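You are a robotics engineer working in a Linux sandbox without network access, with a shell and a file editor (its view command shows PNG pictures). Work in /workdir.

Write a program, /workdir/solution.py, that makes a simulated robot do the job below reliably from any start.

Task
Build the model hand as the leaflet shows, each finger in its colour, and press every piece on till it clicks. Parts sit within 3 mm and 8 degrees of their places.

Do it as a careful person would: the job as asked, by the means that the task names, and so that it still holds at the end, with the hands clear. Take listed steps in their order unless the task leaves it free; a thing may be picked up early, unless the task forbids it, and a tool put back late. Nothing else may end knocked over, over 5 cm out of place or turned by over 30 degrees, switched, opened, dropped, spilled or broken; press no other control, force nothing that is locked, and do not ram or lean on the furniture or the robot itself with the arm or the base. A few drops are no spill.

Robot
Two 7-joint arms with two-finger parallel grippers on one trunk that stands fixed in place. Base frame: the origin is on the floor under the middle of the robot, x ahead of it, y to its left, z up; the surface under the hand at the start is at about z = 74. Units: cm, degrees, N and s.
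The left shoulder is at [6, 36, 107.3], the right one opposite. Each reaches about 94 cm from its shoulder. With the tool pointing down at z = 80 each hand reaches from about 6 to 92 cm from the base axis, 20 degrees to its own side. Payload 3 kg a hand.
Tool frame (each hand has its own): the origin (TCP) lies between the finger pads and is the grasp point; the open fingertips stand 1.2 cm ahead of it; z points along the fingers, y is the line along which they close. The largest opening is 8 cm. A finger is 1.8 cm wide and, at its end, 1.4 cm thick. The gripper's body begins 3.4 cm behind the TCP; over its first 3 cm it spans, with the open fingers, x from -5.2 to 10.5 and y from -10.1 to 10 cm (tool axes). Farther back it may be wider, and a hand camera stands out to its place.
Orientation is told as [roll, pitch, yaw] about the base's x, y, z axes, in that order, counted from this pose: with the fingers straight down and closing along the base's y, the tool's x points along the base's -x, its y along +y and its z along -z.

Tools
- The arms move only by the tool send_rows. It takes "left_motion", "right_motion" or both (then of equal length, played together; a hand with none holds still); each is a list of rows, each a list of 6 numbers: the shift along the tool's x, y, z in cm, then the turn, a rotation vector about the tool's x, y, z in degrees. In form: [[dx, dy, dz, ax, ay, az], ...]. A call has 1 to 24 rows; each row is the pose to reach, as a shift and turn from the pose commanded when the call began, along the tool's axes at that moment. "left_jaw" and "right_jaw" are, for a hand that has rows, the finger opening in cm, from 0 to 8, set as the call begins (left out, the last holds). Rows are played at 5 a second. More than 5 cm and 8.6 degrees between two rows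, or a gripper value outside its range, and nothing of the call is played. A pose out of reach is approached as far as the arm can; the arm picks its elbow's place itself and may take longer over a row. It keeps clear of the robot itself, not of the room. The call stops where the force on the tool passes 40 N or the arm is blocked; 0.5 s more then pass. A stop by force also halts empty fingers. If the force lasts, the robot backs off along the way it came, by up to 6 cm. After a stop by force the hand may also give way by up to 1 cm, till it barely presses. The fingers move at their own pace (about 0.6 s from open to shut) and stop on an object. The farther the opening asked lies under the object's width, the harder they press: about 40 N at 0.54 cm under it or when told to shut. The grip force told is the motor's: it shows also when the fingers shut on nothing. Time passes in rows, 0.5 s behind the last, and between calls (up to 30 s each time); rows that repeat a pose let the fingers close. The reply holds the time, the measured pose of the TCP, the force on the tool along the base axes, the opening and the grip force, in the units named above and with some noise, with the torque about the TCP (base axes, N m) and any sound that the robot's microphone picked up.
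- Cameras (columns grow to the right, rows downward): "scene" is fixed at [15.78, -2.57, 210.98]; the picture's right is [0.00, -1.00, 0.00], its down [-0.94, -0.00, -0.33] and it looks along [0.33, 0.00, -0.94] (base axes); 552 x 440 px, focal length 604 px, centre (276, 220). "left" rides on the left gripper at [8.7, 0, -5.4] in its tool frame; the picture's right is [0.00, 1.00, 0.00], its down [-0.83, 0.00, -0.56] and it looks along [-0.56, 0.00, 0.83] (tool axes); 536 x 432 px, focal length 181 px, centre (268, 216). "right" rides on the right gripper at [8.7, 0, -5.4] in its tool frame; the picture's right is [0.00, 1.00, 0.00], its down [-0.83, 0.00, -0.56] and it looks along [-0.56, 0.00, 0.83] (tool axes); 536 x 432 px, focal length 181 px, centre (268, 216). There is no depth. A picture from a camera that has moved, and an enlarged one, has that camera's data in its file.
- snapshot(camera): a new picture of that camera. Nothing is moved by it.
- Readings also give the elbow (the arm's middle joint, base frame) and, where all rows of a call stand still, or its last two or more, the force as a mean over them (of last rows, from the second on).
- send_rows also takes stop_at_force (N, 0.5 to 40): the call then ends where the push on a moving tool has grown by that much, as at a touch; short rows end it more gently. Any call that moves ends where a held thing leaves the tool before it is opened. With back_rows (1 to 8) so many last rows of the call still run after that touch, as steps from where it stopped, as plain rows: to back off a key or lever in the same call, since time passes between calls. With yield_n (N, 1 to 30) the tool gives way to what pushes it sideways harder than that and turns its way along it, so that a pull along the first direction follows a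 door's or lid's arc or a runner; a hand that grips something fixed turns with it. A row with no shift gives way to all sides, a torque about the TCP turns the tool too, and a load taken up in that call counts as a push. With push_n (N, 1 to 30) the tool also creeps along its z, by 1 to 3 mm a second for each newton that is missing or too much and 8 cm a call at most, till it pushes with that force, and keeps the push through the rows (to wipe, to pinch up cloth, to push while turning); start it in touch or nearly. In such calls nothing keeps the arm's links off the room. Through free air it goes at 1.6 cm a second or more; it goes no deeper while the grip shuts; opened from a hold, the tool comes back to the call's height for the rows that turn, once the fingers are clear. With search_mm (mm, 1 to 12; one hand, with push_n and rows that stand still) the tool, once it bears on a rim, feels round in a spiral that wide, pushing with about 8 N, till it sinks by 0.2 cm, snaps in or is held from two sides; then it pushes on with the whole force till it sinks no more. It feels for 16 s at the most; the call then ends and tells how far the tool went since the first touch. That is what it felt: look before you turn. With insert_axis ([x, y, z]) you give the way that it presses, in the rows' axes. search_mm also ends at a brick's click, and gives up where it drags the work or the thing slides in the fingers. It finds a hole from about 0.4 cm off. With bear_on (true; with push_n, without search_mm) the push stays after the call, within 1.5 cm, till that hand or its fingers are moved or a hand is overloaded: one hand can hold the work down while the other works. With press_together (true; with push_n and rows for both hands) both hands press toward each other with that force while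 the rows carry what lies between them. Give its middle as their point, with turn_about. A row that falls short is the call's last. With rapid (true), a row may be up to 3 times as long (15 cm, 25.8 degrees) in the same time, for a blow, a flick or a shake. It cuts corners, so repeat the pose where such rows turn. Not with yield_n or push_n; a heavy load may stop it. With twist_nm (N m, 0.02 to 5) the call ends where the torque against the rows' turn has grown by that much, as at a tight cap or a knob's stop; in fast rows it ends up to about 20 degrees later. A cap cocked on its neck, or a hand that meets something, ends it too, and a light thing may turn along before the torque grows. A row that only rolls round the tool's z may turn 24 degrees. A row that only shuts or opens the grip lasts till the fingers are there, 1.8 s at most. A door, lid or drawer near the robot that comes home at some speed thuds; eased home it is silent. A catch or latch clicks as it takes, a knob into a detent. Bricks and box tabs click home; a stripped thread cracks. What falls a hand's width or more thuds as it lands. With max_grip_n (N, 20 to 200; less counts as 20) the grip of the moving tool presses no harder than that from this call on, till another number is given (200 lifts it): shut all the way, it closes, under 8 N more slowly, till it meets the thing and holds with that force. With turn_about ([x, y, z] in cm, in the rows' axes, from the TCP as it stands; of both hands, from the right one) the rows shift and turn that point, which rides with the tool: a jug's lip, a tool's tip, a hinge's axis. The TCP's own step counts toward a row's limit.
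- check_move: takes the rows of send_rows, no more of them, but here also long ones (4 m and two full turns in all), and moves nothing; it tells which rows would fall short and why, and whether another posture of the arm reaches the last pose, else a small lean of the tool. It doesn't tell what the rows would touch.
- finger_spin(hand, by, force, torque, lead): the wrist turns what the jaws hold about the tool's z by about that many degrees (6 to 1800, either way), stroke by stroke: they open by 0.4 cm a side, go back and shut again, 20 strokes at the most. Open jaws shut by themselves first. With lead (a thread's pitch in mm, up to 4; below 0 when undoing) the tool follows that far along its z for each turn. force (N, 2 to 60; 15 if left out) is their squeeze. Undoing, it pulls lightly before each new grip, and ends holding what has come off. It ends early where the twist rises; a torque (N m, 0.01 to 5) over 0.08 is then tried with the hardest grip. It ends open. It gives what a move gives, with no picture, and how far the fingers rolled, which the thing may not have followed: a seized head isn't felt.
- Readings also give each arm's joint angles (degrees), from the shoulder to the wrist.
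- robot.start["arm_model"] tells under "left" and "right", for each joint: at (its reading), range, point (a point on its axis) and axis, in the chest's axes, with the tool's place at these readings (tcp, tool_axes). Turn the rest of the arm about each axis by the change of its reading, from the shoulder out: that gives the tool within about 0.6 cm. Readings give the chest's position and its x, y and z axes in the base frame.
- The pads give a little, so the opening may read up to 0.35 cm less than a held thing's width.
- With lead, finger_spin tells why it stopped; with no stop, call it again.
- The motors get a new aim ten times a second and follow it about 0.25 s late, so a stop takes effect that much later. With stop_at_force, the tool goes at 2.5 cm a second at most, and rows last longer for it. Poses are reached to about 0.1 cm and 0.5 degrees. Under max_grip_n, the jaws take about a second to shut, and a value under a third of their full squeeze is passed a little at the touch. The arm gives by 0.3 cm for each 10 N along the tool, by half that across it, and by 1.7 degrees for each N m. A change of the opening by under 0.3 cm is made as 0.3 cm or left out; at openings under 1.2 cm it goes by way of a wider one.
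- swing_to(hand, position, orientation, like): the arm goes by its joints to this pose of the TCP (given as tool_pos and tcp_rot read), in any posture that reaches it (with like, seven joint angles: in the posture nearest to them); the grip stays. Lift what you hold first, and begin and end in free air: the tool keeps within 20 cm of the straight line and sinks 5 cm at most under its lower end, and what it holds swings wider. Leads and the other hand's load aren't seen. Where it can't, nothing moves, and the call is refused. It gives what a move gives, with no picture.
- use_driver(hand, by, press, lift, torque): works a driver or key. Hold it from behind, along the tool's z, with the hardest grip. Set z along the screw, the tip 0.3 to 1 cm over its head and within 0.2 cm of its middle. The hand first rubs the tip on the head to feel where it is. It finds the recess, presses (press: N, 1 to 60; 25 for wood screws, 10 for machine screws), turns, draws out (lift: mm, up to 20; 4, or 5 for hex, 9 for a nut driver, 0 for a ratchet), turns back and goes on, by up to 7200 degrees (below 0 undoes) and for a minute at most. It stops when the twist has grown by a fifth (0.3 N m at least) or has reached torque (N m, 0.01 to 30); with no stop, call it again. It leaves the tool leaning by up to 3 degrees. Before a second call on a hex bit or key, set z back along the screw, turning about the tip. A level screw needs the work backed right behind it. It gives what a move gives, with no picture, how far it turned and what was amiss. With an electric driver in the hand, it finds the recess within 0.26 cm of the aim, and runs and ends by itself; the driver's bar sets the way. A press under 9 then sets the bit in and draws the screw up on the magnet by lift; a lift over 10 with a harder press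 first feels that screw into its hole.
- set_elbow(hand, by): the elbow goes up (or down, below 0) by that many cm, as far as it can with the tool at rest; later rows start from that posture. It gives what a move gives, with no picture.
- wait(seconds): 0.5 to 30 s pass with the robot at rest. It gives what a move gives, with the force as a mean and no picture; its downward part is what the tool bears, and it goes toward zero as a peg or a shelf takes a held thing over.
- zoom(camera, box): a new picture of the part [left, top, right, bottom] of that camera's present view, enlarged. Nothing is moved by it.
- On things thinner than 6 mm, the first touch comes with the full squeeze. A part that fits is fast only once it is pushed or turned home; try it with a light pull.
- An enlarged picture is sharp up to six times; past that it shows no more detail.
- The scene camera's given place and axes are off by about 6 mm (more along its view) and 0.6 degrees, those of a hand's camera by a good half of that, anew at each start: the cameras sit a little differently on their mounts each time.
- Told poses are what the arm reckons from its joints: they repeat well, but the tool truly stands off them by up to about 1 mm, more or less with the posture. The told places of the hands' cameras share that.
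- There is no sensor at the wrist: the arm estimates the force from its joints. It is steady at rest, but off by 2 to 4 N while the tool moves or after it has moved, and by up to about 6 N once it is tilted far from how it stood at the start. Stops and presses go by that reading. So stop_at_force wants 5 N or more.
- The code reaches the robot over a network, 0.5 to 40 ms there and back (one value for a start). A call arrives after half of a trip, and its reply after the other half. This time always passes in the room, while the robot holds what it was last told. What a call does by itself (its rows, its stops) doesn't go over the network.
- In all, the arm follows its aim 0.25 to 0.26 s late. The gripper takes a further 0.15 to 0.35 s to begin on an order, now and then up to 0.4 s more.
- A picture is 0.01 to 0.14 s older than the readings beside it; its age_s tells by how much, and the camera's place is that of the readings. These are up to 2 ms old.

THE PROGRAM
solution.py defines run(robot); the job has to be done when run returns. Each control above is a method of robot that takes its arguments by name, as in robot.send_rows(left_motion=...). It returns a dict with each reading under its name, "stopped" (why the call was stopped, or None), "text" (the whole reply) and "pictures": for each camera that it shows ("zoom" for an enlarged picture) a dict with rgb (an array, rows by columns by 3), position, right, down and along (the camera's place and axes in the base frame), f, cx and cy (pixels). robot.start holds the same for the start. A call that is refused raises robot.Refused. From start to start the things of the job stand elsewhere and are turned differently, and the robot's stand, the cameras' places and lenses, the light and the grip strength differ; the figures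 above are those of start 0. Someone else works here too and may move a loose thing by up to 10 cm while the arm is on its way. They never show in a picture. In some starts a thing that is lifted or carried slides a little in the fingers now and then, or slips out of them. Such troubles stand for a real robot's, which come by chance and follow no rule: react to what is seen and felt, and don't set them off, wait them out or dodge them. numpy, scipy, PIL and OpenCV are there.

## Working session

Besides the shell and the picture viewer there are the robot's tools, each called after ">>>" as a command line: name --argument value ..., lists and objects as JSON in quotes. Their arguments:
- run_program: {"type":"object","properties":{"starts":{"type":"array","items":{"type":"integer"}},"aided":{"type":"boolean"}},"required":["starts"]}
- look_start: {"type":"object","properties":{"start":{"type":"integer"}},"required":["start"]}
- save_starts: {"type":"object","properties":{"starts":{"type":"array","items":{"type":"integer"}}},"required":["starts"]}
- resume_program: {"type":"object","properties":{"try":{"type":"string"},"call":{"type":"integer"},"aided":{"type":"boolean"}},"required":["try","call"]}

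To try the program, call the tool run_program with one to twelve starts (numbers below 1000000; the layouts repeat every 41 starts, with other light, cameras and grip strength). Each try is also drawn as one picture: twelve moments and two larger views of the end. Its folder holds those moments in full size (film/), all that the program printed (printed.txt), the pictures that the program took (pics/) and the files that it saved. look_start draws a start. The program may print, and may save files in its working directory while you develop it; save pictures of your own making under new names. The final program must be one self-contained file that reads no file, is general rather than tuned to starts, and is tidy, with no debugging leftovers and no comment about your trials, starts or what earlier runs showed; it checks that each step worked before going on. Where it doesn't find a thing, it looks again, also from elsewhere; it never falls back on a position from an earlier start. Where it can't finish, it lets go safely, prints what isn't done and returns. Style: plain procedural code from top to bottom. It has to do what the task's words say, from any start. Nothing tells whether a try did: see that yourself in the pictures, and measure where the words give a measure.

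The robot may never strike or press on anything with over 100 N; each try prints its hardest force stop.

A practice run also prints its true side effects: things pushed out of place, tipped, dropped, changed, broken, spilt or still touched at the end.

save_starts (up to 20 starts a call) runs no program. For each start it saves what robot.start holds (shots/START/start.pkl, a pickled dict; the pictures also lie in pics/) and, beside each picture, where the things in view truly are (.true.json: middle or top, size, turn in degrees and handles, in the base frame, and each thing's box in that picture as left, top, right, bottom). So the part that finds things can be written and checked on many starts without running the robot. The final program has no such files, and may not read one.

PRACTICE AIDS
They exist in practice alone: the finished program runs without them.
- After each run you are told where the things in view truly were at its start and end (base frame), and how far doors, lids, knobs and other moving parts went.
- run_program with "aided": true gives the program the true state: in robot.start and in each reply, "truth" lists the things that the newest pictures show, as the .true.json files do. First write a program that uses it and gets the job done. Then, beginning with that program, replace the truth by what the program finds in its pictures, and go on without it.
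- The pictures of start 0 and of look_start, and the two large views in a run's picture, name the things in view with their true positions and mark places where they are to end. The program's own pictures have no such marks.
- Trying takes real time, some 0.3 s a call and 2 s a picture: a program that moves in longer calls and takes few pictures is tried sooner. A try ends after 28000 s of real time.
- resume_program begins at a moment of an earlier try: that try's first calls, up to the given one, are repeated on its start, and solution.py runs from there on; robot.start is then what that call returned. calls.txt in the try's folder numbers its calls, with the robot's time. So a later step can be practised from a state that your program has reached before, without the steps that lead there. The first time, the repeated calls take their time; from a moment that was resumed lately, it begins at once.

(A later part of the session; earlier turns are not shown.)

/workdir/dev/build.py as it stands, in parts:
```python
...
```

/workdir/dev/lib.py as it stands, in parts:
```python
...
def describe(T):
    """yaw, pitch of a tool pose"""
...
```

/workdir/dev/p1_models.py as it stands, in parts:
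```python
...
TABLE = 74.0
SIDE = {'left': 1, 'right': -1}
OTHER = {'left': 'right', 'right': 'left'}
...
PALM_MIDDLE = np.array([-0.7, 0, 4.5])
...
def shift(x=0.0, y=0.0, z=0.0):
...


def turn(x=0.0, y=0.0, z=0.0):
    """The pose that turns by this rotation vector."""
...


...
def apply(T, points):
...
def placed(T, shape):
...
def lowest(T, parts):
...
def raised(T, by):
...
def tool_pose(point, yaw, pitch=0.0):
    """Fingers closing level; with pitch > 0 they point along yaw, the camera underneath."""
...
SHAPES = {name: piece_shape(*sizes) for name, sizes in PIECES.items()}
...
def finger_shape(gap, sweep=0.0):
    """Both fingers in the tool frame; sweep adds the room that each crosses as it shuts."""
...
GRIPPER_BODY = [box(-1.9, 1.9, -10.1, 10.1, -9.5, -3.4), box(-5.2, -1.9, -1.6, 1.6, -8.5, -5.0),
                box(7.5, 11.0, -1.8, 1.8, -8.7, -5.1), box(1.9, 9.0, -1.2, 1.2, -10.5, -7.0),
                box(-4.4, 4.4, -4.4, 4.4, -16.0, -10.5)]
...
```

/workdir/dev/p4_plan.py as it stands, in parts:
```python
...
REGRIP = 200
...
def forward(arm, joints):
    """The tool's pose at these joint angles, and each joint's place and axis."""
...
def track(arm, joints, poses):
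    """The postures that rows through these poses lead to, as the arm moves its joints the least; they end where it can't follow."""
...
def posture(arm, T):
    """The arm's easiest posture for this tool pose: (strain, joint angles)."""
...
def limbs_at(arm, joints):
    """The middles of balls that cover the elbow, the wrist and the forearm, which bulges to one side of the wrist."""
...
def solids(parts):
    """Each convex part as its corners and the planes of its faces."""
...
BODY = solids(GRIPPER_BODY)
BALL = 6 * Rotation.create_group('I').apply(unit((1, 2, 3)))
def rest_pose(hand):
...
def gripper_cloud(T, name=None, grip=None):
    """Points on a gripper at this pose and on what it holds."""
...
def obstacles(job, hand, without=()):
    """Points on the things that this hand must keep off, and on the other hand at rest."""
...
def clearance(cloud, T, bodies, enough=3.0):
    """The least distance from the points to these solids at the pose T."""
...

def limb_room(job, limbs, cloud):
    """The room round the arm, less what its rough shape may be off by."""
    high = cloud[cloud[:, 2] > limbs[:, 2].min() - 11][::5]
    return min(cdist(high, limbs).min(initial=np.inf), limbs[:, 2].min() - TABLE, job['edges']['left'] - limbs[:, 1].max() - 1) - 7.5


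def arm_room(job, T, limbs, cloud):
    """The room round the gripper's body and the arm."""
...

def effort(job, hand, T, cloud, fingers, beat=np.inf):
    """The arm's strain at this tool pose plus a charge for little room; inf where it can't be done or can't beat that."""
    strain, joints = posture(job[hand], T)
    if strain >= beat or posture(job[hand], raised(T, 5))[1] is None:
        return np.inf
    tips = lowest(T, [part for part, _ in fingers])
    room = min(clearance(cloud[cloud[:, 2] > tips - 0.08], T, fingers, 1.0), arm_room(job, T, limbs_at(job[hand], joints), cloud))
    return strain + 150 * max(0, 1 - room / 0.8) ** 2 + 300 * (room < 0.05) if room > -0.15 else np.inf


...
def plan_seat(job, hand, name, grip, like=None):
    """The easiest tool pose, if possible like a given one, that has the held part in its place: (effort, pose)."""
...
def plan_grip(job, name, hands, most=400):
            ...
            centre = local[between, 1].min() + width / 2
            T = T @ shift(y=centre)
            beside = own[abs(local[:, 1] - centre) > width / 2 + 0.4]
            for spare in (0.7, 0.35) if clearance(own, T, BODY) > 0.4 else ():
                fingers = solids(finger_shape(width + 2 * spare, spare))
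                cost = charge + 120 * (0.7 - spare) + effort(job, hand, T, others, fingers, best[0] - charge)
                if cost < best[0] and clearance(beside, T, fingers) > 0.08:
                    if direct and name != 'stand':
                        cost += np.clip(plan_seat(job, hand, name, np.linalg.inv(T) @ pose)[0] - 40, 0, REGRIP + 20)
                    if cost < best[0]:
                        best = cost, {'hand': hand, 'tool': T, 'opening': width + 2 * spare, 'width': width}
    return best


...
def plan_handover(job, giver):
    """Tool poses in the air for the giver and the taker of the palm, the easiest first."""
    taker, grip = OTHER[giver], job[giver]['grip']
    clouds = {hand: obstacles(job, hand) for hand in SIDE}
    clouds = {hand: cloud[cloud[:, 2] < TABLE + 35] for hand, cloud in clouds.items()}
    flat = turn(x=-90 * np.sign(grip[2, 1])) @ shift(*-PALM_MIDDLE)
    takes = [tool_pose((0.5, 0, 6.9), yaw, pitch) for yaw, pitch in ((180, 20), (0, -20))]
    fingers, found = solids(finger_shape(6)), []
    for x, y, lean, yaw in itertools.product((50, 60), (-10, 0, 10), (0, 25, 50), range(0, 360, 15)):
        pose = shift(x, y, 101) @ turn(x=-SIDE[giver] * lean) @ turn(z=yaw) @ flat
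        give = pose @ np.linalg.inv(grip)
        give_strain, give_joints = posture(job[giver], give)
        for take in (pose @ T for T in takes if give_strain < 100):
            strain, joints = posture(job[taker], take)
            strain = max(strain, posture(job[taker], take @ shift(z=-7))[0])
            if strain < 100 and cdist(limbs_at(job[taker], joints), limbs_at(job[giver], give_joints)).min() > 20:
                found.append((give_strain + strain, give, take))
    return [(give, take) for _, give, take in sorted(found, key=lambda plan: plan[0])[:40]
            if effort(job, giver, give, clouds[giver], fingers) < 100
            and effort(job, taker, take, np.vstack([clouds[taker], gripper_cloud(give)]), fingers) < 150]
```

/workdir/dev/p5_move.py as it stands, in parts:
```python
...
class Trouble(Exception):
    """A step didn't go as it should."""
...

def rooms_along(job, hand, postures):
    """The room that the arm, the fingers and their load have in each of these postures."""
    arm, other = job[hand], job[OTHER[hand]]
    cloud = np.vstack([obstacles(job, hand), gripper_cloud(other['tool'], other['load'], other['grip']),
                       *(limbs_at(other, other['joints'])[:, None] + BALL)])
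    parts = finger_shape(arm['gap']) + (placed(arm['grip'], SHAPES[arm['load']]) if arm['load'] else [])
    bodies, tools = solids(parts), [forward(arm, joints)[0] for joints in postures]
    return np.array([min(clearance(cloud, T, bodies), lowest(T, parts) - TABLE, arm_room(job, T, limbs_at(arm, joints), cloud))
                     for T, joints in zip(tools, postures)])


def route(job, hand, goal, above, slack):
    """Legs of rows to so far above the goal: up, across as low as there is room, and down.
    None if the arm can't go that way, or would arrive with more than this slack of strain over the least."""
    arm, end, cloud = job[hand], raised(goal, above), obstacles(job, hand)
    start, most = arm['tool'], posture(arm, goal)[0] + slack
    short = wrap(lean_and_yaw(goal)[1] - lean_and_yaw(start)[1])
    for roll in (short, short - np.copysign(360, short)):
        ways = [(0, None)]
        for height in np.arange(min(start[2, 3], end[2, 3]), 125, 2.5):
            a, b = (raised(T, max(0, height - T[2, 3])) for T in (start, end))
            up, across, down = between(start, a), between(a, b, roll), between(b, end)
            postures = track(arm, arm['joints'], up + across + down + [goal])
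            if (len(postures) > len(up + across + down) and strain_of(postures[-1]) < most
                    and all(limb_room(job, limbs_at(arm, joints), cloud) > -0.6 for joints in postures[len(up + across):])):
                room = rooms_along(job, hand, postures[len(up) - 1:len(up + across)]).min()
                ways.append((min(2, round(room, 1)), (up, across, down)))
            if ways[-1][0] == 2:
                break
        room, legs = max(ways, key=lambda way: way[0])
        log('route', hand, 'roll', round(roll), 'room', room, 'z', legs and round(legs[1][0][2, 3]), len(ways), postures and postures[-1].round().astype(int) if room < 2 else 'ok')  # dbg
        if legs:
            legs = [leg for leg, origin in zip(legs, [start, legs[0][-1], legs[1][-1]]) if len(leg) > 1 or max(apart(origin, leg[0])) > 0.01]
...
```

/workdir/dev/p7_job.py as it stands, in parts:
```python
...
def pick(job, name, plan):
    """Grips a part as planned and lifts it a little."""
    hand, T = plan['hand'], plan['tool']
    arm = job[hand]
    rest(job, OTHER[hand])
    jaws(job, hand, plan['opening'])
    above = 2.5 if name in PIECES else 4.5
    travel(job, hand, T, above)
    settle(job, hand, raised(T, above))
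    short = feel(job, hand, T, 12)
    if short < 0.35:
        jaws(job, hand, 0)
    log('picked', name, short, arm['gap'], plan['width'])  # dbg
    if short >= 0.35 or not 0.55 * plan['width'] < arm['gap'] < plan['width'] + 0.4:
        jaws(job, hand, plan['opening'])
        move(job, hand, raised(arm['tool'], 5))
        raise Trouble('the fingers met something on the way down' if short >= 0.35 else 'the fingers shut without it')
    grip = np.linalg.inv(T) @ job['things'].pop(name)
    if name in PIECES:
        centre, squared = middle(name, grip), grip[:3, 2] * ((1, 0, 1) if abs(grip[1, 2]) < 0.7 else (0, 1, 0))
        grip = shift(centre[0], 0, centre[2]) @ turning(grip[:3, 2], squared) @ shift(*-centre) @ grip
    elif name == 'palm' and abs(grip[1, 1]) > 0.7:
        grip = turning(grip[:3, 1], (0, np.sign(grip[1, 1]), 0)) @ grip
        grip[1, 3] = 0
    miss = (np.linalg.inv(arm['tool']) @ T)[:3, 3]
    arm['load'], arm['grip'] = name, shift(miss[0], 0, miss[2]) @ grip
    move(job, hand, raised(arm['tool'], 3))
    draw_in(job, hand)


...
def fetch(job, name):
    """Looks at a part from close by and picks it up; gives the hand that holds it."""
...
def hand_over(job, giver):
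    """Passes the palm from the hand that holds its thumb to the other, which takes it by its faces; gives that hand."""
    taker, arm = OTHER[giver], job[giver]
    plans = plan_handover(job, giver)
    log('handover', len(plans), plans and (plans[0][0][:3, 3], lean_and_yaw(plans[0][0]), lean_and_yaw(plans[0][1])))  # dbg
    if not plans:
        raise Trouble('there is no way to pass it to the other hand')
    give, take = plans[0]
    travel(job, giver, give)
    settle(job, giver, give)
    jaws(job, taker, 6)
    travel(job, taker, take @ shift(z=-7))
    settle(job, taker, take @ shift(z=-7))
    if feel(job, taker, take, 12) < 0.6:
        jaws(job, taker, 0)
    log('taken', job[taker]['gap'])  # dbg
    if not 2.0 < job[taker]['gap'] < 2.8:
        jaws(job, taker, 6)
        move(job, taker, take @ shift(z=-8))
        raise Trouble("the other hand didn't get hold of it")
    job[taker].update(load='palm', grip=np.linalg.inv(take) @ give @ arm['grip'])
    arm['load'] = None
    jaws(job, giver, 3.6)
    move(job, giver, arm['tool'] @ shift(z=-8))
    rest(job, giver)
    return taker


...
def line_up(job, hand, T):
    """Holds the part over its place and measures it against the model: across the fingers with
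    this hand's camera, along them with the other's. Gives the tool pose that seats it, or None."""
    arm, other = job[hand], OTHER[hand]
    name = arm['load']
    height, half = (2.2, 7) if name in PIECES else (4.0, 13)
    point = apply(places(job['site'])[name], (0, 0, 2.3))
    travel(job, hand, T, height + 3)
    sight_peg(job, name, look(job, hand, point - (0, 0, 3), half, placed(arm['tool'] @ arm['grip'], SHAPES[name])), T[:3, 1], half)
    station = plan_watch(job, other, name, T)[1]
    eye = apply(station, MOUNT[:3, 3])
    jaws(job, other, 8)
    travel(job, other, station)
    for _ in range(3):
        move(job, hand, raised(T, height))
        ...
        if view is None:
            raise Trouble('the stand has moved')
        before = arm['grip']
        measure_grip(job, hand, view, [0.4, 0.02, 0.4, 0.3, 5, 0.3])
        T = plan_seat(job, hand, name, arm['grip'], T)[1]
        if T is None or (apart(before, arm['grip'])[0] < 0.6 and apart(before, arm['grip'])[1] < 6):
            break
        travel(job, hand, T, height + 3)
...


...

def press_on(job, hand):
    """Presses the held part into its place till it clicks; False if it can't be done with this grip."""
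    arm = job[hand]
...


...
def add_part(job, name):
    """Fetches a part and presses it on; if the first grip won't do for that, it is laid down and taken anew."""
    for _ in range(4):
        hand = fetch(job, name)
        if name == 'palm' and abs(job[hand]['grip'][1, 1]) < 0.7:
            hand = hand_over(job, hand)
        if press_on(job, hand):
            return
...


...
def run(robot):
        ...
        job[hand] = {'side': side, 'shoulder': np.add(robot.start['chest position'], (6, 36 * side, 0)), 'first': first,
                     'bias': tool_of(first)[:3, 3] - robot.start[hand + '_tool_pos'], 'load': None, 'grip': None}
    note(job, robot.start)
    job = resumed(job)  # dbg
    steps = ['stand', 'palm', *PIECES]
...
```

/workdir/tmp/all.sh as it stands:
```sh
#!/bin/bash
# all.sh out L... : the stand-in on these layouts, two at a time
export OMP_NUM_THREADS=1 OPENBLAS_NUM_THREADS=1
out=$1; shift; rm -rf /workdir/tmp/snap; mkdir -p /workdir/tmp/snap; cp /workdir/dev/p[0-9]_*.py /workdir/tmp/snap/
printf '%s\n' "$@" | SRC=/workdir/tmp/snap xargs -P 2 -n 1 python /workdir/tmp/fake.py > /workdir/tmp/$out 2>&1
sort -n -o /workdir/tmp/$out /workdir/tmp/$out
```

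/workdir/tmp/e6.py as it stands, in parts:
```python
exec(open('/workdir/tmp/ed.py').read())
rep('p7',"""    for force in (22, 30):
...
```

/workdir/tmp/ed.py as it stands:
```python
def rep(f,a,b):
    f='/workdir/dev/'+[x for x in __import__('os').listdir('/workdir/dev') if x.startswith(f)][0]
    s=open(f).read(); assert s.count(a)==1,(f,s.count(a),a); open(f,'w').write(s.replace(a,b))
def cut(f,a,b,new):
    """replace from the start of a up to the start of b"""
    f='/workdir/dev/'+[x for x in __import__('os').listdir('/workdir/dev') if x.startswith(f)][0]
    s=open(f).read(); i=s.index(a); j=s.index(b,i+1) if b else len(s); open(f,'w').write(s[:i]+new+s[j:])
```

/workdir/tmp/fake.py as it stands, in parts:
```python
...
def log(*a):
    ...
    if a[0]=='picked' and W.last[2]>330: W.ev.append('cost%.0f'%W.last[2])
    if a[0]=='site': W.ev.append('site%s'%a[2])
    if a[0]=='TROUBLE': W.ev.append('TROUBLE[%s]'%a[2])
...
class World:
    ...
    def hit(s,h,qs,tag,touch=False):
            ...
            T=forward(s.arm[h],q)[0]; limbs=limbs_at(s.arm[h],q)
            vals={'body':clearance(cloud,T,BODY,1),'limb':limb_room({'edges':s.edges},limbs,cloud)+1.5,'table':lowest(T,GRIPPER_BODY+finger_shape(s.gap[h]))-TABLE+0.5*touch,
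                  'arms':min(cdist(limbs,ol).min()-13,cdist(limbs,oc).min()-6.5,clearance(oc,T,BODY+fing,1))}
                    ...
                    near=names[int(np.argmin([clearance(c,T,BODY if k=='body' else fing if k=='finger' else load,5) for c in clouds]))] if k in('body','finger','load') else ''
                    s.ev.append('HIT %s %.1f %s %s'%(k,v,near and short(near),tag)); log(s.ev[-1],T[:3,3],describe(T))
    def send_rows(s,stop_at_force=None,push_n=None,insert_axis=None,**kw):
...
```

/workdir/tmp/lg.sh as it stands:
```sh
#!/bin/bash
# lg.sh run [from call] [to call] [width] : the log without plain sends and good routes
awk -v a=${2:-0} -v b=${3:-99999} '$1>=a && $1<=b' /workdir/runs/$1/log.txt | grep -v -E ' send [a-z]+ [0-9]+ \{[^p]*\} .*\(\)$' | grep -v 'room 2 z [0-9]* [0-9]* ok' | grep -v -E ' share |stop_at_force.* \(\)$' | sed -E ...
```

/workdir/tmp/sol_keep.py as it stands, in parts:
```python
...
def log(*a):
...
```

```bash
cd /workdir; sed -i "s/log(s.ev\[-1\],T\[:3,3\],describe(T))/log(s.ev[-1],h,T[:3,3],describe(T),q.round(),s.q[o].round(),s.tool(o)[:3,3],describe(s.tool(o)),cdist(limbs,ol).min(),np.unravel_index(cdist(limbs,ol).argmin(),(18,18)),cdist(limbs,oc).min(),clearance(oc,T,BODY+fing,1))/; s/\[:200\]/[:300]/" tmp/fake.py; (V=1 STOP=8 python tmp/fake.py 32 | grep -B6 -A2 'HIT arms' > tmp/a1.txt &  V=1 python tmp/fake.py 15 | grep -B6 -A2 'HIT arms' > tmp/a2.txt; wait); cat tmp/a1.txt tmp/a2.txt;  (V=1 python tmp/fake.py 23 | grep -B6 -A2 'HIT arms' > tmp/a1.txt &  V=1 STOP=6 python tmp/fake.py 21 | grep -B8 -A2 'TROUBLE' > tmp/a2.txt; wait); cat tmp/a1.txt tmp/a2.txt
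```

```text
    aside (yellow knuckle) 61.43 ([ 44.39 -14.06  75.64] (10 0))
    plan (yellow knuckle) 43.63 (right (-80 -45) 3.30)
    plan (yellow knuckle) 43.63 (right (-80 -45) 3.30)
    route right roll -118 room 0 z None 1 [ 38 -25 -18 126  35  78 109]
    plan (green knuckle) 36.84 (left (-135 -35) 3.32)
    plan (green knuckle) 36.84 (left (-135 -35) 3.32)
    HIT arms -1.6  line_up/travel/follow left [ 49.89 -10.59 101.15] (-135 -35) [ 57.  23.  -2.  98. -36.  70. -63.] [  37.  -13.  -33.  131.   -8.   60. -101.] [ 54. -34. 107.] (110 0) 11.35 (16 13) 13.81 1.00
    plan (blue knuckle) 12.25 (right (-94 -45) 3.26)
    route right roll 165 room 0 z None 1 [  80  -33  -70  110    8   74 -204]
    plan (blue knuckle) 12.25 (right (-94 -45) 3.26)
    route right roll -98 room 0 z None 1 [ 48  -6 -49 102  31  91 115]
The model hand is built.
32 built 7 35s | stand:site[39.  0.] | palm:handover | rt:sw | yk:aside(yk 61) | gk:HIT arms -1.6  line_up/travel/follow
    plan (green tip) 5.83 (left (32 -45) 3.06)
    route left roll 148 room 0 z None 1 [ 23   6  -6  89  29 120 111]
    plan (blue tip) 213.42 (right (132 -45) 2.96)
    route right roll 48 room 0 z None 18 [ 47  53  15  76 -57  78 -49]
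    route right roll -312 room 0 z None 1 [  6  -6  34 102  -9  72 112]
    swing right 0.31 (9 5 ([ 16 -10 -11 130  -2  60 -89] [  5 -10   0 130   0  60 -91] [  5 -10   0 130   0  60 -53] [ 59  39  -2  77 -42  81 -61]))
    HIT arms -1.5  swing right [ 56.99   8.35 100.66] (123 -39) [ 52.  33.  -2.  84. -37.  79. -60.] [   5.  -11.   -2.  131.   -1.   60. -107.] [ 54.  34. 107.] (-110 0) 11.49 (16 13) 9.99 1.00
    plan (blue tip) 213.42 (right (132 -45) 2.96)
    aside (blue tip) 24.83 ([ 56.67 -16.98  75.63] (-14 -45))
--
    route right roll 214 room 0 z None 1 [  35   12    2   77   -5  103 -202]
    swing right -0.12 (25 10 ([ 25  11 -20 135   6  35 -48] [  5  10   0 135   0  35 -44] [  5  10   0 135   0  35  17] [ 20  10 -14 135   4  35  13]))
    plan (blue tip) 17.86 (right (166 -35) 2.96)
    route right roll -180 room 0 z None 1 [ 27  -1 -10  94   4  93 114]
    plan (blue tip) 17.86 (right (166 -35) 2.96)
The model hand is built.
15 built 15 52s | stand:site[48.  2.] | palm:cost345,handover,sw | rt:aside(rt 63),swL | ym:swL | bt:sw0.3,HIT arms -1.5  swing,aside(bt 25),swL-0.1
    plan (blue middle) 214.48 (right (-84 -35) 3.10)
    aside (blue middle) 42.97 ([ 48.06 -19.95  75.63] (-14 -34))
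    plan (blue middle) 21.38 (right (166 -24) 3.10)
    route right roll -180 room 0 z None 1 [ 20 -13   0 109   5  92 113]
    plan (blue middle) 21.38 (right (166 -24) 3.10)
    plan (orange tip) 54.22 (right (76 -35) 3.06)
    HIT arms -0.6  close_views/travel/follow right [44.93  8.61 97.15] (76 -35) [ 75.  37. -28.  83.   0.  95. -29.] [ -25.  -13.   26.  131.    6.   60. -113.] [ 54.  34. 107.] (-110 0) 12.42 (16 13) 8.41 1.00
    plan (orange tip) 54.22 (right (76 -35) 3.06)
    plan (yellow tip) 14.79 (right (-48 -24) 3.06)
--
    route left roll 309 room 0 z None 1 [-67 -71  51 127  46  78 115]
    swing left 1.50 (11 22 ([-23  11  27 135  -9  35 -86] [  5  10   0 135   0  35 -93] [  5  10   0 135   0  35 -32] [ 40  12 -34 135  12  36 -40]))
    plan (green tip) 13.16 (left (-133 -45) 3.06)
    plan (blue tip) 4.37 (left (-5 -45) 2.96)
    plan (blue tip) 4.37 (left (-5 -45) 2.96)
The model hand is built.
23 built 15 49s | stand:site[48. -6.] | palm:drag,handover,sw | rt:aside(rt 56),swL,sw | yk:aside(yk 537),sw | ym:sw | bm:aside(bm 43) | ot:HIT arms -0.6  close_views/travel/follow | gt:sw
    plan (red tip) 70.30 (left (-49 20) 3.40)
    route right roll -52 room 0 z None 1 [ 88 -50 -71 128 -47  79 -72]
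    route right roll 308 room 0 z None 1 [ 101  -50  -33  136  -66   94 -206]
    swing right 1.50 (30 9 ([ 59  17 -52 134  22  37 -44] [  5  10   0 135   0  35 -28] [   5   10    0  135    0   35 -107] [   7   10   -2  135    1   35 -107]))
    plan (red tip) 70.30 (left (-49 20) 3.40)
    plan (orange knuckle) 285.24 (left (-155 -45) 4.72)
    plan (orange knuckle) 285.24 (left (-155 -45) 4.72)
orange knuckle: the fingers shut without it
    TROUBLE (orange knuckle) the fingers shut without it
pick:1439 < fetch:1489 < add_part:1674 < do_step:1700
    plan (orange knuckle) 38.50 (left (25 20) 3.36)
--
    plan (yellow knuckle) 354.84 (right (-149 -35) 6.42)
    aside (yellow knuckle) 48.62 ([ 50.81 -20.    75.54] (180 0))
    route right roll -31 room 0 z None 1 [ 38  21 -15 122  71   9 107]
    plan (yellow knuckle) 41.70 (right (-90 -45) 3.30)
    route right roll 90 room 0 z None 1 [  33  -17  -18  115   14   76 -205]
    plan (yellow knuckle) 41.70 (right (-90 -45) 3.30)
    route right roll -108 room 0 z None 1 [ 20 -20  -9 121  38  81 114]
The model hand is built.
21 built 5 31s | stand:site[39.  0.] | palm:drag,handover | rt:sw | ok:TROUBLE[the fingers shut without it] | yk:sw,cost355,aside(yk 49)
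```

```bash
cd /workdir; cat > tmp/e7.py <<'EOF'
exec(open('/workdir/tmp/ed.py').read())
rep('p7',"not 0.55 * plan['width'] < arm['gap']","not 1.2 < arm['gap']")
cut('p4','def limb_room','def effort','''def limb_room(job, hand, joints, cloud):
    """The room round the arm in this posture, less what its rough shape may be off by; it keeps out of the other's resting place."""
    limbs = limbs_at(job[hand], joints)
    high = cloud[cloud[:, 2] > limbs[:, 2].min() - 11][::5]
    return min(cdist(high, limbs).min(initial=np.inf), limbs[:, 2].min() - TABLE, job['edges']['left'] - limbs[:, 1].max() - 1,
               22 + (SIDE[hand] * limbs[:, 1]).min()) - 7.5


def body_room(job, T, cloud):
    """The room round the gripper's body."""
    corners = apply(T, np.vstack(GRIPPER_BODY))
    return min(clearance(cloud, T, BODY) - 0.4, corners[:, 2].min() - TABLE - 0.4, job['edges']['left'] - corners[:, 1].max() - 2)


''')
rep('p4',"arm_room(job, T, limbs_at(job[hand], joints), cloud))","body_room(job, T, cloud), limb_room(job, hand, joints, cloud))")
cut('p5','def rooms_along','def route','''def rooms_along(job, hand, postures):
    """The room that the arm, the fingers and their load have in each of these postures."""
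    arm, other = job[hand], job[OTHER[hand]]
    other_limbs = limbs_at(other, other['joints'])
    cloud = np.vstack([obstacles(job, hand), gripper_cloud(other['tool'], other['load'], other['grip']), *(other_limbs[:, None] + BALL)])
    parts = finger_shape(arm['gap']) + (placed(arm['grip'], SHAPES[arm['load']]) if arm['load'] else [])
    bodies, tools = solids(parts), [forward(arm, joints)[0] for joints in postures]
    return np.array([min(clearance(cloud, T, bodies), lowest(T, parts) - TABLE, body_room(job, T, cloud), limb_room(job, hand, joints, cloud),
                         cdist(limbs_at(arm, joints), other_limbs).min() - 12.5) for T, joints in zip(tools, postures)])


''')
rep('p5',"limb_room(job, limbs_at(arm, joints), cloud) > -0.6","limb_room(job, hand, joints, cloud) > -0.6")
s=open('/workdir/tmp/fake.py').read()
s=s.replace("limb_room({'edges':s.edges},limbs,cloud)+1.5","min(cdist(cloud[::3],limbs).min(),limbs[:,2].min()-TABLE,s.edges['left']-limbs[:,1].max()-1)-6")
open('/workdir/tmp/fake.py','w').write(s)
EOF
python tmp/e7.py; grep -n "arm_room\|limb_room" dev/*.py | cut -c1-120; python dev/build.py PATIENCE=12; (SEED=1 bash tmp/all.sh o3.txt $(seq 0 40) > /dev/null 2>&1 &)
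```

```text
dev/p4_plan.py:145:def limb_room(job, hand, joints, cloud):
dev/p4_plan.py:165:    room = min(clearance(cloud[cloud[:, 2] > tips - 0.08], T, fingers, 1.0), body_room(job, T, cloud)
dev/p5_move.py:95:    return np.array([min(clearance(cloud, T, bodies), lowest(T, parts) - TABLE, body_room(job, T, clou
dev/p5_move.py:112:                    and all(limb_room(job, hand, joints, cloud) > -0.6 for joints in postures[len(up 
1813 lines
```

>>> run_program --starts '[91]' --aided true

```text
start 91: the program ran to its end; ended at 895 s after 667 calls; force stops 0; side effects: none; picture: runs/035_start91/film.png
truly, at the start (base frame, cm): wrist stand middle [54.8, -14.0, 77.8], turned 88.0 degrees; printed palm middle [81.0, -42.9, 75.2], turned -62.0 degrees; red knuckle joint middle [80.6, -7.9, 75.0], turned 98.0 degrees; red finger tip middle [57.8, 7.7, 74.9], turned 47.0 degrees; orange knuckle joint middle [74.5, 14.5, 75.8], turned 167.0 degrees; orange finger joint middle [72.8, -20.3, 74.9], turned -16.0 degrees; orange finger tip middle [59.0, 10.9, 74.8], turned 155.0 degrees; yellow knuckle joint middle [57.0, -26.8, 74.9], turned -122.0 degrees; yellow finger joint middle [79.2, -2.7, 74.9], turned -97.0 degrees; yellow finger tip middle [80.0, -14.0, 74.8], turned -66.0 degrees; green knuckle joint middle [91.2, -29.1, 74.9], turned 60.0 degrees; green finger joint middle [79.1, 14.7, 75.1], turned -98.0 degrees; green finger tip middle [56.1, -1.8, 74.8], turned 67.0 degrees; blue knuckle joint middle [74.5, -28.8, 74.9], turned 142.0 degrees; blue finger joint middle [68.7, -19.1, 74.8], turned -154.0 degrees; blue finger tip middle [71.6, -3.3, 74.7], turned 73.0 degrees
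truly, at the end (base frame, cm): wrist stand middle [41.0, 0.0, 77.8], turned -1.0 degrees; printed palm middle [39.3, 0.0, 85.0], turned -1.0 degrees; red knuckle joint middle [34.2, 0.1, 85.8], turned 77.0 degrees; red finger tip middle [34.2, 0.1, 88.3], turned -148.0 degrees; orange knuckle joint middle [37.6, 0.0, 90.8], turned -75.0 degrees; orange finger joint middle [37.6, -0.1, 93.7], turned 85.0 degrees; orange finger tip middle [37.7, -0.1, 95.6], turned 123.0 degrees; yellow knuckle joint middle [39.9, 0.1, 91.3], turned -110.0 degrees; yellow finger joint middle [39.9, 0.1, 94.6], turned -73.0 degrees; yellow finger tip middle [39.9, 0.1, 96.7], turned -100.0 degrees; green knuckle joint middle [42.2, 0.0, 90.8], turned -139.0 degrees; green finger joint middle [42.3, 0.0, 93.9], turned -147.0 degrees; green finger tip middle [42.3, 0.0, 95.8], turned -100.0 degrees; blue knuckle joint middle [44.5, 0.0, 89.8], turned -98.0 degrees; blue finger joint middle [44.5, 0.0, 92.3], turned -102.0 degrees; blue finger tip middle [44.5, 0.0, 93.9], turned -100.0 degrees
The model hand is built.
```

```bash
cd /workdir; cat > tmp/sum.sh <<'EOF'
#!/bin/bash
# sum.sh run : what was out of the ordinary
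f=/workdir/runs/$1/log.txt
bash /workdir/tmp/lg.sh $1 0 9999 ${2:-170} | awk '/TROUBLE|REFUSED|check_move|no swing| drag /{print;next} $4=="lowered"&&($5!=0||$6!=0){print;next} $4=="pressed"&&/False/{print;next} $4=="sight"&&$5<0.4{print;next} $4=="swing"&&$6<1{print;next} $4=="grip"{q=($5=="palm")?$6:$7; if(q<0.6)print; next} $4=="inspected"{q=($5=="palm"||$5=="stand")?$6:$7; if(q<0.6)print;next} $4=="picked"{if(c>330)print p; next} $4=="plan"{p=$0; c=($5=="palm"||$5=="stand")?$6:$7}'
tail -1 $f | cut -c1-40
EOF
bash tmp/sum.sh 035_start91; cat tmp/o3.txt | sed -E 's/aside\([a-z]+ /as(/g; s/stand:site//; s/ +/ /g' | grep -E 'HIT|TROUBLE|GAVE|CRASH|cost[5-9]|cost[0-9]{4}|as\([0-9]{3}|sw(L)?(0|-)'; wc -l tmp/o3.txt
```

```text
53 t71 r100 drag ([82.55 -44.51 77.79] [79.55 -47.51 77.79] (154 -15) 4)
108 t151 r197 lowered 0 1 [-0.03 -0.23 1.27]
110 t156 r203 lowered 0 -1 [-0.03 0.09 0.03]
163 t231 r294 sight 0.33 [-0.11 -0.07 0.03] [0.01 -0.03 0.01] ((stand [40.9 0.04 77.83] 0 0 err [0. -0.06 0.03] 0.00 0))
197 t281 r356 sight 0.20 [-0.16 -0.02 -0.07] [0.01 0.02 -0. ] ((stand [40.91 -0.03 77.73] 0 0 err [0.01 -0.13 -0.07] 0.00 0))
290 t411 r523 plan (green knuckle) 779.60 (right (-165 -24) 5.35)
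449 t622 r773 sight 0.18 [0.03 0.16 -0.06] [-0. -0.01 -0.02] ((stand [41.18 0.13 77.74] 0 0 err [0.18 0.13 -0.06] -1.00 0))
582 t785 r1009 sight 0.20 [-0.01 -0.11 -0.26] [0. 0.01 -0.05] ((stand [41.12 -0.17 77.54] 0 0 err [0.12 -0.17 -0.26] -1.00 0))
652 t873 r1158 sight 0.30 [0. 0.12 -0.04] [-0. -0. 0.01] ((stand [41.22 -0.07 77.76] 0 0 err [0.22 -0.07 -0.04] -1.00 0))
656 t876 r1164 grip (blue tip) 0.58 16 [0.07 0. -0.27] [-0. -3.18 -0. ] ((bt [44.83 -0.25 96.59] 264 3 err [0.13 -0.05 0.09] -100.00 3))
667 t895 r1198 send right 4 {} [ 54.05 -
0 built 15 58s | [48. -2.] | palm:drag,handover | rt:sw,as(101),swL | ok:sw | bk:as(27) | ym:sw | gm:cost385,as(36) | bm:sw
4 built 15 79s | [48. 6.] | palm:handover | rk:sw,as(55),sw,swL | rt:sw,swL | ok:sw0.6 | gk:cost747 | bk:sw,cost485,as(25) | ym:sw,as(32) | bm:sw | ot:as(73) | yt:sw | gt:as(16) | bt:sw
5 built 15 85s | [43. 0.] | palm:drag,handover,sw | rt:sw,as(114) | bk:cost367,as(23) | bm:as(24) | ot:as(62) | gt:as(23) | bt:cost334,as(17)
7 built 15 114s | [39. 0.] | palm:handover,sw | rt:as(72),as(139) | yk:sw | gm:as(32) | bm:sw | ot:as(79) | bt:as(37)
9 built 15 79s | [41. 0.] | palm:drag,handover | rk:sw,as(62) | ok:as(23) | gk:sw,cost834,as(20),HIT finger -0.1 gk put_down/let_go/jaws | bk:cost396,as(16) | om:as(56) | yt:sw | bt:sw,as(24)
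10 built 15 65s | [48. 0.] | palm:drag,handover | rk:as(47),swL | ok:sw,sw,as(25) | yk:sw,cost658 | ym:sw | bm:as(26) | ot:as(65),sw,swL | gt:as(16)
13 built 15 43s | [46. -6.] | palm:as(46) | rt:TROUBLE[no way there for the right hand],as(55),sw | ok:sw | bk:sw | om:sw | bm:sw,cost392 | ot:sw
14 built 15 71s | [41. 0.] | palm:handover | yk:sw | gk:as(17) | bk:cost866,as(16) | om:as(56) | ym:sw,as(18) | bm:sw | yt:as(20) | bt:as(23)
18 built 15 75s | [48. 0.] | rk:sw,sw | rt:as(54),sw,swL | ok:sw | yk:sw | om:sw,as(63) | ym:as(24) | bm:as(21) | ot:as(505),sw,swL | yt:sw,sw | bt:as(21)
23 built 15 61s | [48. -6.] | palm:drag,handover,sw | rt:as(55),swL,sw | yk:as(537),swL | ym:sw | bm:as(43) | yt:sw
25 built 15 78s | [ 48. -10.] | palm:handover | rt:sw,TROUBLE[no way there for the right hand],as(80),sw | ok:swL | yk:as(34) | gk:sw,as(42) | om:cost393,as(66) | bm:sw | yt:sw,swL
24 built 15 140s | [39. -6.] | palm:handover,sw | rk:as(67),swL | rt:as(151) | ok:as(26) | yk:sw | bk:as(37) | om:as(88) | gm:as(33) | ot:swL | yt:sw,sw | bt:as(39)
27 built 15 51s | [48. -4.] | palm:drag,handover,TROUBLE[there is no way to pass it to the other hand],as(557),handover | rk:as(53),swL | rt:as(50),swL,swL | ym:sw | yt:as(31)
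31 built 15 88s | [39. -2.] | palm:drag,handover | rt:sw | ok:sw | yk:sw,cost529,as(58) | gk:sw,as(46) | ym:sw,as(31),sw | gm:as(34) | ot:as(79) | bt:sw
37 tmp/o3.txt
```

```bash
cd /workdir; sleep 100; (SEED=1 V=1 STOP=4 python tmp/fake.py 13 | grep -B9 -A2 'TROUBLE ' > tmp/a1.txt &  SEED=1 V=1 STOP=4 python tmp/fake.py 25 | grep -B9 -A2 'TROUBLE ' > tmp/a2.txt; wait); cat tmp/a1.txt tmp/a2.txt;  SEED=1 V=1 STOP=2 python tmp/fake.py 27 | grep -v route;  cat tmp/o3.txt | sed -E 's/aside\([a-z]+ /as(/g; s/stand:site//; s/ +/ /g' | awk '$1>31' | grep -E 'HIT|TROUBLE|GAVE|CRASH|cost[5-9]|cost[0-9]{4}|as\([0-9]{3}|sw(L)?(0|-)'
```

```text
    route right roll 149 room 0 z None 1 [  40    2   -6   96   18   65 -204]
    plan (red tip) 188.97 (right (-107 -24) 3.40)
    route right roll 119 room 0 z None 1 [ 54  26 -11 116  45  23 112]
    route right roll -241 room 0 z None 1 [ 54  26 -11 116  45  23 112]
    no swing right -0.30 None
    route right roll 119 room 0 z None 1 [ 54  26 -11 116  45  23 112]
    route right roll -241 room 0 z None 1 [ 54  26 -11 116  45  23 112]
    no swing right -0.30 None
red tip: no way there for the right hand
    TROUBLE (red tip) no way there for the right hand
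travel:1205 < line_up:1584 < press_on:1632 < add_part:1678 < do_step:1701
    aside (red tip) 54.83 ([ 50.5  -20.6   75.62] (-90 -22))
    swing left 1.50 (31 9 ([ 40  12 -34 135  12  36 -42] [  5  10   0 135   0  35 -34] [   5   10    0  135    0   35 -107] [   7   10   -2  135    1   35 -107]))
    plan (red tip) 155.81 (right (6 -24) 3.40)
    route right roll 0 room 0 z None 1 [ 39  43   8  34  11 121  45]
    route right roll -360 room 0 z None 1 [ 39  43   8  34  11 121  45]
    no swing right -0.30 None
    route right roll 0 room 0 z None 1 [ 39  43   8  34  11 121  45]
    route right roll -360 room 0 z None 1 [ 39  43   8  34  11 121  45]
    no swing right -0.30 None
red tip: no way there for the right hand
    TROUBLE (red tip) no way there for the right hand
travel:1205 < line_up:1584 < press_on:1632 < add_part:1678 < do_step:1701
    aside (red tip) 80.03 ([ 65.43 -17.18  75.62] (-162 -22))
    site 16.04 [48. -4.]
    plan stand 2.22 (right (84 0) 5.04)
    plan stand 2.22 (right (84 0) 5.04)
    plan palm inf None
    plan palm inf None
    drag ([ 89.55 -26.51  77.89] [ 86.55 -29.51  77.89] (-154 -30) 4)
    plan palm 242.94 (right (121 -20) 3.70)
    plan palm 242.94 (right (121 -20) 3.70)
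    handover 0 ()
palm: there is no way to pass it to the other hand
    TROUBLE palm there is no way to pass it to the other hand
hand_over:1537 < add_part:1677 < do_step:1701
    aside palm 557.35 ([ 48.7  -35.47  75.59] (-92 -20))
    plan palm 203.22 (right (-92 0) 3.67)
    plan palm 203.22 (right (-92 0) 3.67)
    handover 39 ([ 50.68 -16.57 101.15] ([-0. -0.  0.] -230.00) ([-51.62  73.72   0.  ] -55.00))
    taken 2.38
The model hand is built.
27 built 1 12s | stand:site[48. -4.] | palm:drag,handover,TROUBLE[there is no way to pass it to the other hand],aside(palm 557),handover
36 built 15 101s | [ 48. -10.] | palm:cost463,as(118) | rk:as(100),sw,swL | rt:sw | gk:cost331,as(57) | om:as(113),sw | ym:as(47) | gm:cost384,as(41) | bm:swL | yt:sw | gt:as(38)
```

```bash
cd /workdir; cat > tmp/e8.py <<'EOF'
exec(open('/workdir/tmp/ed.py').read())
rep('p4',"22 + (SIDE[hand] * limbs[:, 1]).min()) - 7.5","cdist(job[OTHER[hand]]['resting'], limbs).min() - 6) - 7.5")
rep('p7',"""'load': None, 'grip': None}
""","""'load': None, 'grip': None}
        job[hand]['resting'] = limbs_at(job[hand], posture(job[hand], rest_pose(hand))[1])
""")
rep('p7',"""        T = plan_seat(job, hand, name, arm['grip'], T)[1]
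        if T is not None:
""","""        cost, T = plan_seat(job, hand, name, arm['grip'], T)
        log('seat', name, cost, T is not None and describe(T))  # dbg
        if T is not None:
""")
s=open('/workdir/tmp/fake.py').read()
s=s.replace("    if a[0]=='site':","    if a[0]=='seat' and a[2]>150: W.ev.append('SEAT%.0f'%a[2])\n    if a[0]=='site':")
open('/workdir/tmp/fake.py','w').write(s)
EOF
python tmp/e8.py; (SEED=1 V=1 STOP=4 python tmp/fake.py 13 | tail -12 > tmp/a1.txt &  SEED=1 V=1 STOP=4 python tmp/fake.py 25 | tail -22 > tmp/a2.txt; wait); cat tmp/a1.txt tmp/a2.txt;  SEED=1 V=1 STOP=2 python tmp/fake.py 27 | tail -1
```

```text
    TROUBLE (red tip) no way there for the right hand
travel:1205 < line_up:1584 < press_on:1633 < add_part:1679 < do_step:1702
    aside (red tip) 54.83 ([ 50.5  -20.6   75.62] (-90 -22))
    route right roll -160 room 0 z None 1 [ 30 -20 -17 118  14  77 114]
    route left roll -70 room 0 z None 1 [  62  -34  -53  146  -41   48 -142]
    route left roll 290 room 0 z None 1 [ 18 -25  -9 120  -6  74 113]
    swing left 1.50 (9 9 ([  53   15  -47  134   19   37 -110] [  5  10   0 135   0  35 -96] [   5   10    0  135    0   35 -170] [   6   10   -1  135    0   35 -170]))
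    plan (red tip) 38.75 (right (90 20) 3.40)
    plan (red tip) 38.75 (right (90 20) 3.40)
    seat (red tip) 44.76 (150 -70)
The model hand is built.
13 built 3 22s | stand:site[46. -6.] | palm:SEATinf,aside(palm 46) | rt:SEAT186,TROUBLE[no way there for the right hand],aside(rt 55),sw
    swing left 1.50 (31 9 ([ 40  12 -34 135  12  36 -42] [  5  10   0 135   0  35 -34] [   5   10    0  135    0   35 -107] [   7   10   -2  135    1   35 -107]))
    plan (red tip) 120.38 (right (6 -24) 3.40)
    seat (red tip) 144.28 (6 68)
    route right roll 0 room 0 z None 1 [ 40  43   7  34  12 121  45]
    route right roll -360 room 0 z None 1 [ 40  43   7  34  12 121  45]
    no swing right -0.30 None
    route right roll 0 room 0 z None 1 [ 40  43   7  34  12 121  45]
    route right roll -360 room 0 z None 1 [ 40  43   7  34  12 121  45]
    no swing right -0.30 None
red tip: no way there for the right hand
    TROUBLE (red tip) no way there for the right hand
travel:1205 < line_up:1584 < press_on:1633 < add_part:1679 < do_step:1702
    aside (red tip) 80.03 ([ 65.43 -17.18  75.62] (-162 -22))
    route right roll -168 room 0 z None 1 [ 40  41   7  38  12 119  44]
    plan (red tip) 44.52 (right (18 20) 3.40)
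    plan (red tip) 44.52 (right (18 20) 3.40)
    route right roll 0 room 0 z None 1 [ 19  41   0 120   5  -1  -5]
    route right roll -360 room 0 z None 1 [ 21  -1  -5 102   0  59 109]
    swing right 1.50 (8 14 ([ 14  10  -8 135   3  35  -8] [  5  10   0 135   0  35  -6] [  5  10   0 135   0  35  43] [-31  12  35 135 -12  36  52]))
    seat (red tip) 40.60 (150 -70)
The model hand is built.
25 built 3 36s | stand:site[ 48. -10.] | palm:handover | rt:sw,TROUBLE[no way there for the right hand],aside(rt 80),sw
27 built 1 13s | stand:site[48. -4.] | palm:drag,handover,TROUBLE[there is no way to pass it to the other hand],aside(palm 557),handover
```

```bash
cd /workdir; cat > tmp/t4.py <<'EOF'
exec(open('/workdir/dev/lib.py').read())
for L in (13,25):
    job=pickle.load(open(f'tmp/trouble{L}.pkl','rb')); h='right'; arm=job[h]
    c,T=plan_seat(job,h,arm['load'],arm['grip']); q=posture(arm,T)[1]; print(L,c,describe(T),T[:3,3],q.round(),'now',arm['joints'].round(),describe(arm['tool']),arm['tool'][:3,3])
    cloud=obstacles(job,h); qs=track(arm,q,[raised(T,z) for z in (0,2.2,5.2,8,12)])
    print(rooms_along(job,h,qs),[round(limb_room(job,h,x,cloud),1) for x in qs],[x.round() for x in qs])
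    print([cdist(job['left']['resting'],limbs_at(arm,x)).min() for x in qs])
job=pickle.load(open('tmp/trouble27.pkl','rb')); print(job['right']['grip'])
EOF
python tmp/t4.py
```

```text
13 185.71050504420265 (12, 68) [38.6  -6.13 89.  ] [  86.    4.  -31.  158. -130.   54. -194.] now [ 47.  40.  -2. 111.  57.  14.  99.] (-107, -24) [54.35  7.93 78.61]
[-0.8  1.4] [np.float64(12.2), np.float64(13.4)] [array([  86.,    4.,  -31.,  158., -130.,   54., -194.]), array([  85.,   -2.,  -32.,  160., -129.,   53., -199.])]
[np.float64(49.232748744379066), np.float64(48.86320626295846)]
25 144.275976269886 (6, 68) [ 40.59 -10.06  89.  ] [  86.    2.  -37.  160. -129.   55. -194.] now [40. 51.  5. 83. 12. 66. 32.] (6, -24) [49.56 12.39 78.61]
[-0.8   1.39] [np.float64(12.2), np.float64(13.4)] [array([  86.,    2.,  -37.,  160., -129.,   55., -194.]), array([  86.,   -4.,  -37.,  161., -128.,   55., -200.])]
[np.float64(50.62427711871044), np.float64(50.41328814380665)]
[[-0.85  0.34  0.4  -7.86]
 [-0.42 -0.   -0.91  0.06]
 [-0.31 -0.94  0.14 -2.45]
 [ 0.    0.    0.    1.  ]]
```

```bash
cd /workdir; cat > tmp/t5.py <<'EOF'
exec(open('/workdir/dev/lib.py').read())
job=pickle.load(open('tmp/trouble27.pkl','rb')); giver='right'
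taker, grip = OTHER[giver], job[giver]['grip']
clouds = {hand: obstacles(job, hand) for hand in SIDE}
clouds = {hand: cloud[cloud[:, 2] < TABLE + 35] for hand, cloud in clouds.items()}
flat = turn(x=-90 * np.sign(grip[2, 1])) @ shift(*-PALM_MIDDLE)
takes = [tool_pose((0.5, 0, 6.9), yaw, pitch) for yaw, pitch in ((180, 20), (0, -20),(180,0),(0,0))]
fingers, found = solids(finger_shape(6)), []
for x, y, lean, yaw in itertools.product((50, 60), (-10, 0, 10), (0, 25, 50), range(0, 360, 15)):
    pose = shift(x, y, 101) @ turn(x=-SIDE[giver] * lean) @ turn(z=yaw) @ flat
    give = pose @ np.linalg.inv(grip)
    gs, gj = posture(job[giver], give)
    for k,take in enumerate(pose @ T for T in takes if gs < 100):
        s, j = posture(job[taker], take); s = max(s, posture(job[taker], take @ shift(z=-7))[0])
        if s<100: found.append((gs+s,k,x,y,lean,yaw,cdist(limbs_at(job[taker], j), limbs_at(job[giver], gj)).min(),effort(job, giver, give, clouds[giver], fingers),effort(job, taker, take, np.vstack([clouds[taker], gripper_cloud(give)]), fingers),clearance(gripper_cloud(give),take,BODY),clearance(gripper_cloud(give),take,fingers)))
for f in sorted(found)[:16]: print(np.array(f))
EOF
python tmp/t5.py
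```

```text
[ 11.12   2.    50.     0.    25.   120.    27.09   4.14    inf  -1.05  -0.23]
[ 12.56   0.    50.   -10.    25.   120.    28.71   3.4     inf  -0.43   0.57]
[ 12.72   0.    50.     0.    25.   105.    27.03   4.41    inf  -0.43   0.57]
[ 12.79   0.    50.    10.    25.   105.    25.27   5.7     inf  -0.43   0.57]
[ 12.82   0.    50.     0.    25.   120.    28.2    4.14    inf  -0.43   0.57]
[ 12.96   0.    50.   -10.    25.   105.    28.8    2.79    inf  -0.43   0.57]
[ 13.08   2.    50.    10.    25.   120.    25.37   5.86    inf  -1.05  -0.23]
[ 13.66   2.    60.     0.    25.   135.    28.74   5.09    inf  -1.05  -0.23]
[ 13.74   0.    60.    10.    25.   120.    27.53   4.49    inf  -0.43   0.57]
[ 13.86   0.    60.     0.    25.   120.    28.76   4.08    inf  -0.43   0.57]
[ 14.37   2.    50.    10.    25.   135.    26.95   5.93    inf  -1.05  -0.23]
[ 14.45   0.    60.   -10.    25.   135.    25.73   3.93    inf  -0.43   0.57]
[ 14.51   2.    60.    10.    25.   135.    27.57   5.25    inf  -1.05  -0.23]
[ 14.74   2.    60.     0.    25.   150.    25.92   6.04    inf  -1.05  -0.23]
[ 14.89   0.    50.    10.    25.   120.    26.94   5.86    inf  -0.43   0.57]
[ 15.48   0.    60.    10.    25.   135.    28.1    5.25    inf  -0.43   0.57]
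```

```bash
cd /workdir; cat > tmp/e9.py <<'EOF'
exec(open('/workdir/tmp/ed.py').read())
rep('p4',"""    takes = [tool_pose((0.5, 0, 6.9), yaw, pitch) for yaw, pitch in ((180, 20), (0, -20))]
    fingers, found = solids(finger_shape(6)), []
""","""    fingers, found = solids(finger_shape(6)), []
    takes = [tool_pose((x, 0, 6.9), yaw, pitch) for x, lean in ((0.5, 20), (1.5, 28)) for yaw, pitch in ((180, lean), (0, -lean))]
    takes = [T for T in takes if clearance(gripper_cloud(np.linalg.inv(grip)), T, BODY + fingers) > 0.8][:2]
""")
rep('p7',"""    if not plans:
        raise Trouble('there is no way to pass it to the other hand')
""","""    if not plans:
        return giver
""")
rep('p7',"which takes it by its faces; gives that hand.","which takes it by its faces; gives the hand that has it then.")
rep('p7',"""def press_on(job, hand):
    \"\"\"Presses the held part into its place till it clicks; False if it can't be done with this grip.\"\"\"""","""def press_on(job, hand, most):
    \"\"\"Presses the held part into its place till it clicks; False if with this grip it takes more than the most effort.\"\"\"""")
rep('p7',"""        if T is not None:
            T = line_up(job, hand, T)
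""","""        T = line_up(job, hand, T) if cost < most else None
""")
rep('p7',"""    for _ in range(4):
        hand = fetch(job, name)""","""    for most in (140, 250, 600, 600):
        hand = fetch(job, name)""")
rep('p7',"if press_on(job, hand):","if press_on(job, hand, most):")
rep('p4',"cost += np.clip(plan_seat(job, hand, name, np.linalg.inv(T) @ pose)[0] - 40, 0, REGRIP + 20)",
 "cost += np.interp(plan_seat(job, hand, name, np.linalg.inv(T) @ pose)[0], (40, 90, 140), (0, 50, REGRIP + 20))")
s=open('/workdir/tmp/fake.py').read()
s=s.replace("a[0]=='seat' and a[2]>150","a[0]=='seat' and 100<a[2]<1e9")
open('/workdir/tmp/fake.py','w').write(s)
EOF
python tmp/e9.py; python dev/build.py PATIENCE=12; (SEED=2 bash tmp/all.sh o4.txt 13 25 27 $(seq 0 12) $(seq 14 24) 26 $(seq 28 40) > /dev/null 2>&1 &) ; sleep 100; cat tmp/o4.txt
```

```text
1815 lines
13 built 15 60s | stand:site[46. -6.] | palm:aside(palm 46) | rt:aside(rt 54) | ok:sw | bk:sw | om:aside(om 75),sw | bm:sw,cost393,SEAT456,aside(bm 32) | bt:sw | sw
25 built 15 66s | stand:site[ 48. -10.] | palm:handover | yk:sw,aside(yk 34) | gk:aside(gk 42) | om:cost408,aside(om 66) | yt:sw,swL
```

>>> run_program --starts '[118]' --aided true

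```text
start 118: the program ran to its end; ended at 653 s after 514 calls; force stops 0; side effects: none; picture: runs/036_start118/film.png
truly, at the start (base frame, cm): wrist stand middle [52.8, -14.5, 77.8], turned 83.0 degrees; printed palm middle [92.3, -21.2, 78.7], turned 83.0 degrees; red knuckle joint middle [55.6, 17.9, 75.1], turned -170.0 degrees; red finger tip middle [68.4, -18.0, 74.9], turned -101.0 degrees; orange knuckle joint middle [55.8, 30.9, 74.9], turned 161.0 degrees; orange finger joint middle [64.3, 0.3, 74.9], turned 42.0 degrees; orange finger tip middle [52.7, 17.0, 74.8], turned -9.0 degrees; yellow knuckle joint middle [70.4, -49.0, 74.9], turned 179.0 degrees; yellow finger joint middle [74.2, -14.6, 74.9], turned 156.0 degrees; yellow finger tip middle [41.7, -23.5, 74.8], turned -103.0 degrees; green knuckle joint middle [81.5, -17.6, 74.9], turned 118.0 degrees; green finger joint middle [66.1, 4.6, 75.8], turned 40.0 degrees; green finger tip middle [46.3, 3.9, 74.8], turned 2.0 degrees; blue knuckle joint middle [58.8, -41.6, 75.9], turned -81.0 degrees; blue finger joint middle [54.6, 4.0, 74.8], turned 95.0 degrees; blue finger tip middle [46.4, 17.9, 74.7], turned 151.0 degrees
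truly, at the end (base frame, cm): wrist stand middle [47.9, -10.2, 77.8], turned 1.0 degrees; printed palm middle [46.2, -10.2, 85.0], turned 1.0 degrees; red knuckle joint middle [41.1, -10.2, 85.8], turned -7.0 degrees; red finger tip middle [41.1, -10.2, 88.3], turned 56.0 degrees; orange knuckle joint middle [44.4, -10.2, 90.8], turned -57.0 degrees; orange finger joint middle [64.3, 0.3, 74.9], turned 42.0 degrees; orange finger tip middle [52.7, 17.0, 74.8], turned -9.0 degrees; yellow knuckle joint middle [46.7, -10.2, 91.3], turned -124.0 degrees; yellow finger joint middle [74.2, -14.6, 74.9], turned 156.0 degrees; yellow finger tip middle [41.7, -23.5, 74.8], turned -103.0 degrees; green knuckle joint middle [81.5, -17.6, 74.9], turned 118.0 degrees; green finger joint middle [66.1, 4.6, 75.8], turned 40.0 degrees; green finger tip middle [46.3, 3.9, 74.8], turned 2.0 degrees; blue knuckle joint middle [58.8, -41.6, 75.9], turned -81.0 degrees; blue finger joint middle [54.6, 4.0, 74.8], turned 95.0 degrees; blue finger tip middle [46.4, 17.9, 74.7], turned 151.0 degrees
yellow knuckle: it is not where it was seen
green knuckle: it doesn't show on the table
green knuckle: it doesn't show on the table
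green knuckle: it doesn't show on the table
green knuckle: it doesn't show on the table
green knuckle: it doesn't show on the table
green knuckle: it doesn't show on the table
green knuckle: it doesn't show on the table
Not done: green knuckle, blue knuckle, orange middle, yellow middle, green middle, blue middle, orange tip, yellow tip, green tip, blue tip
```

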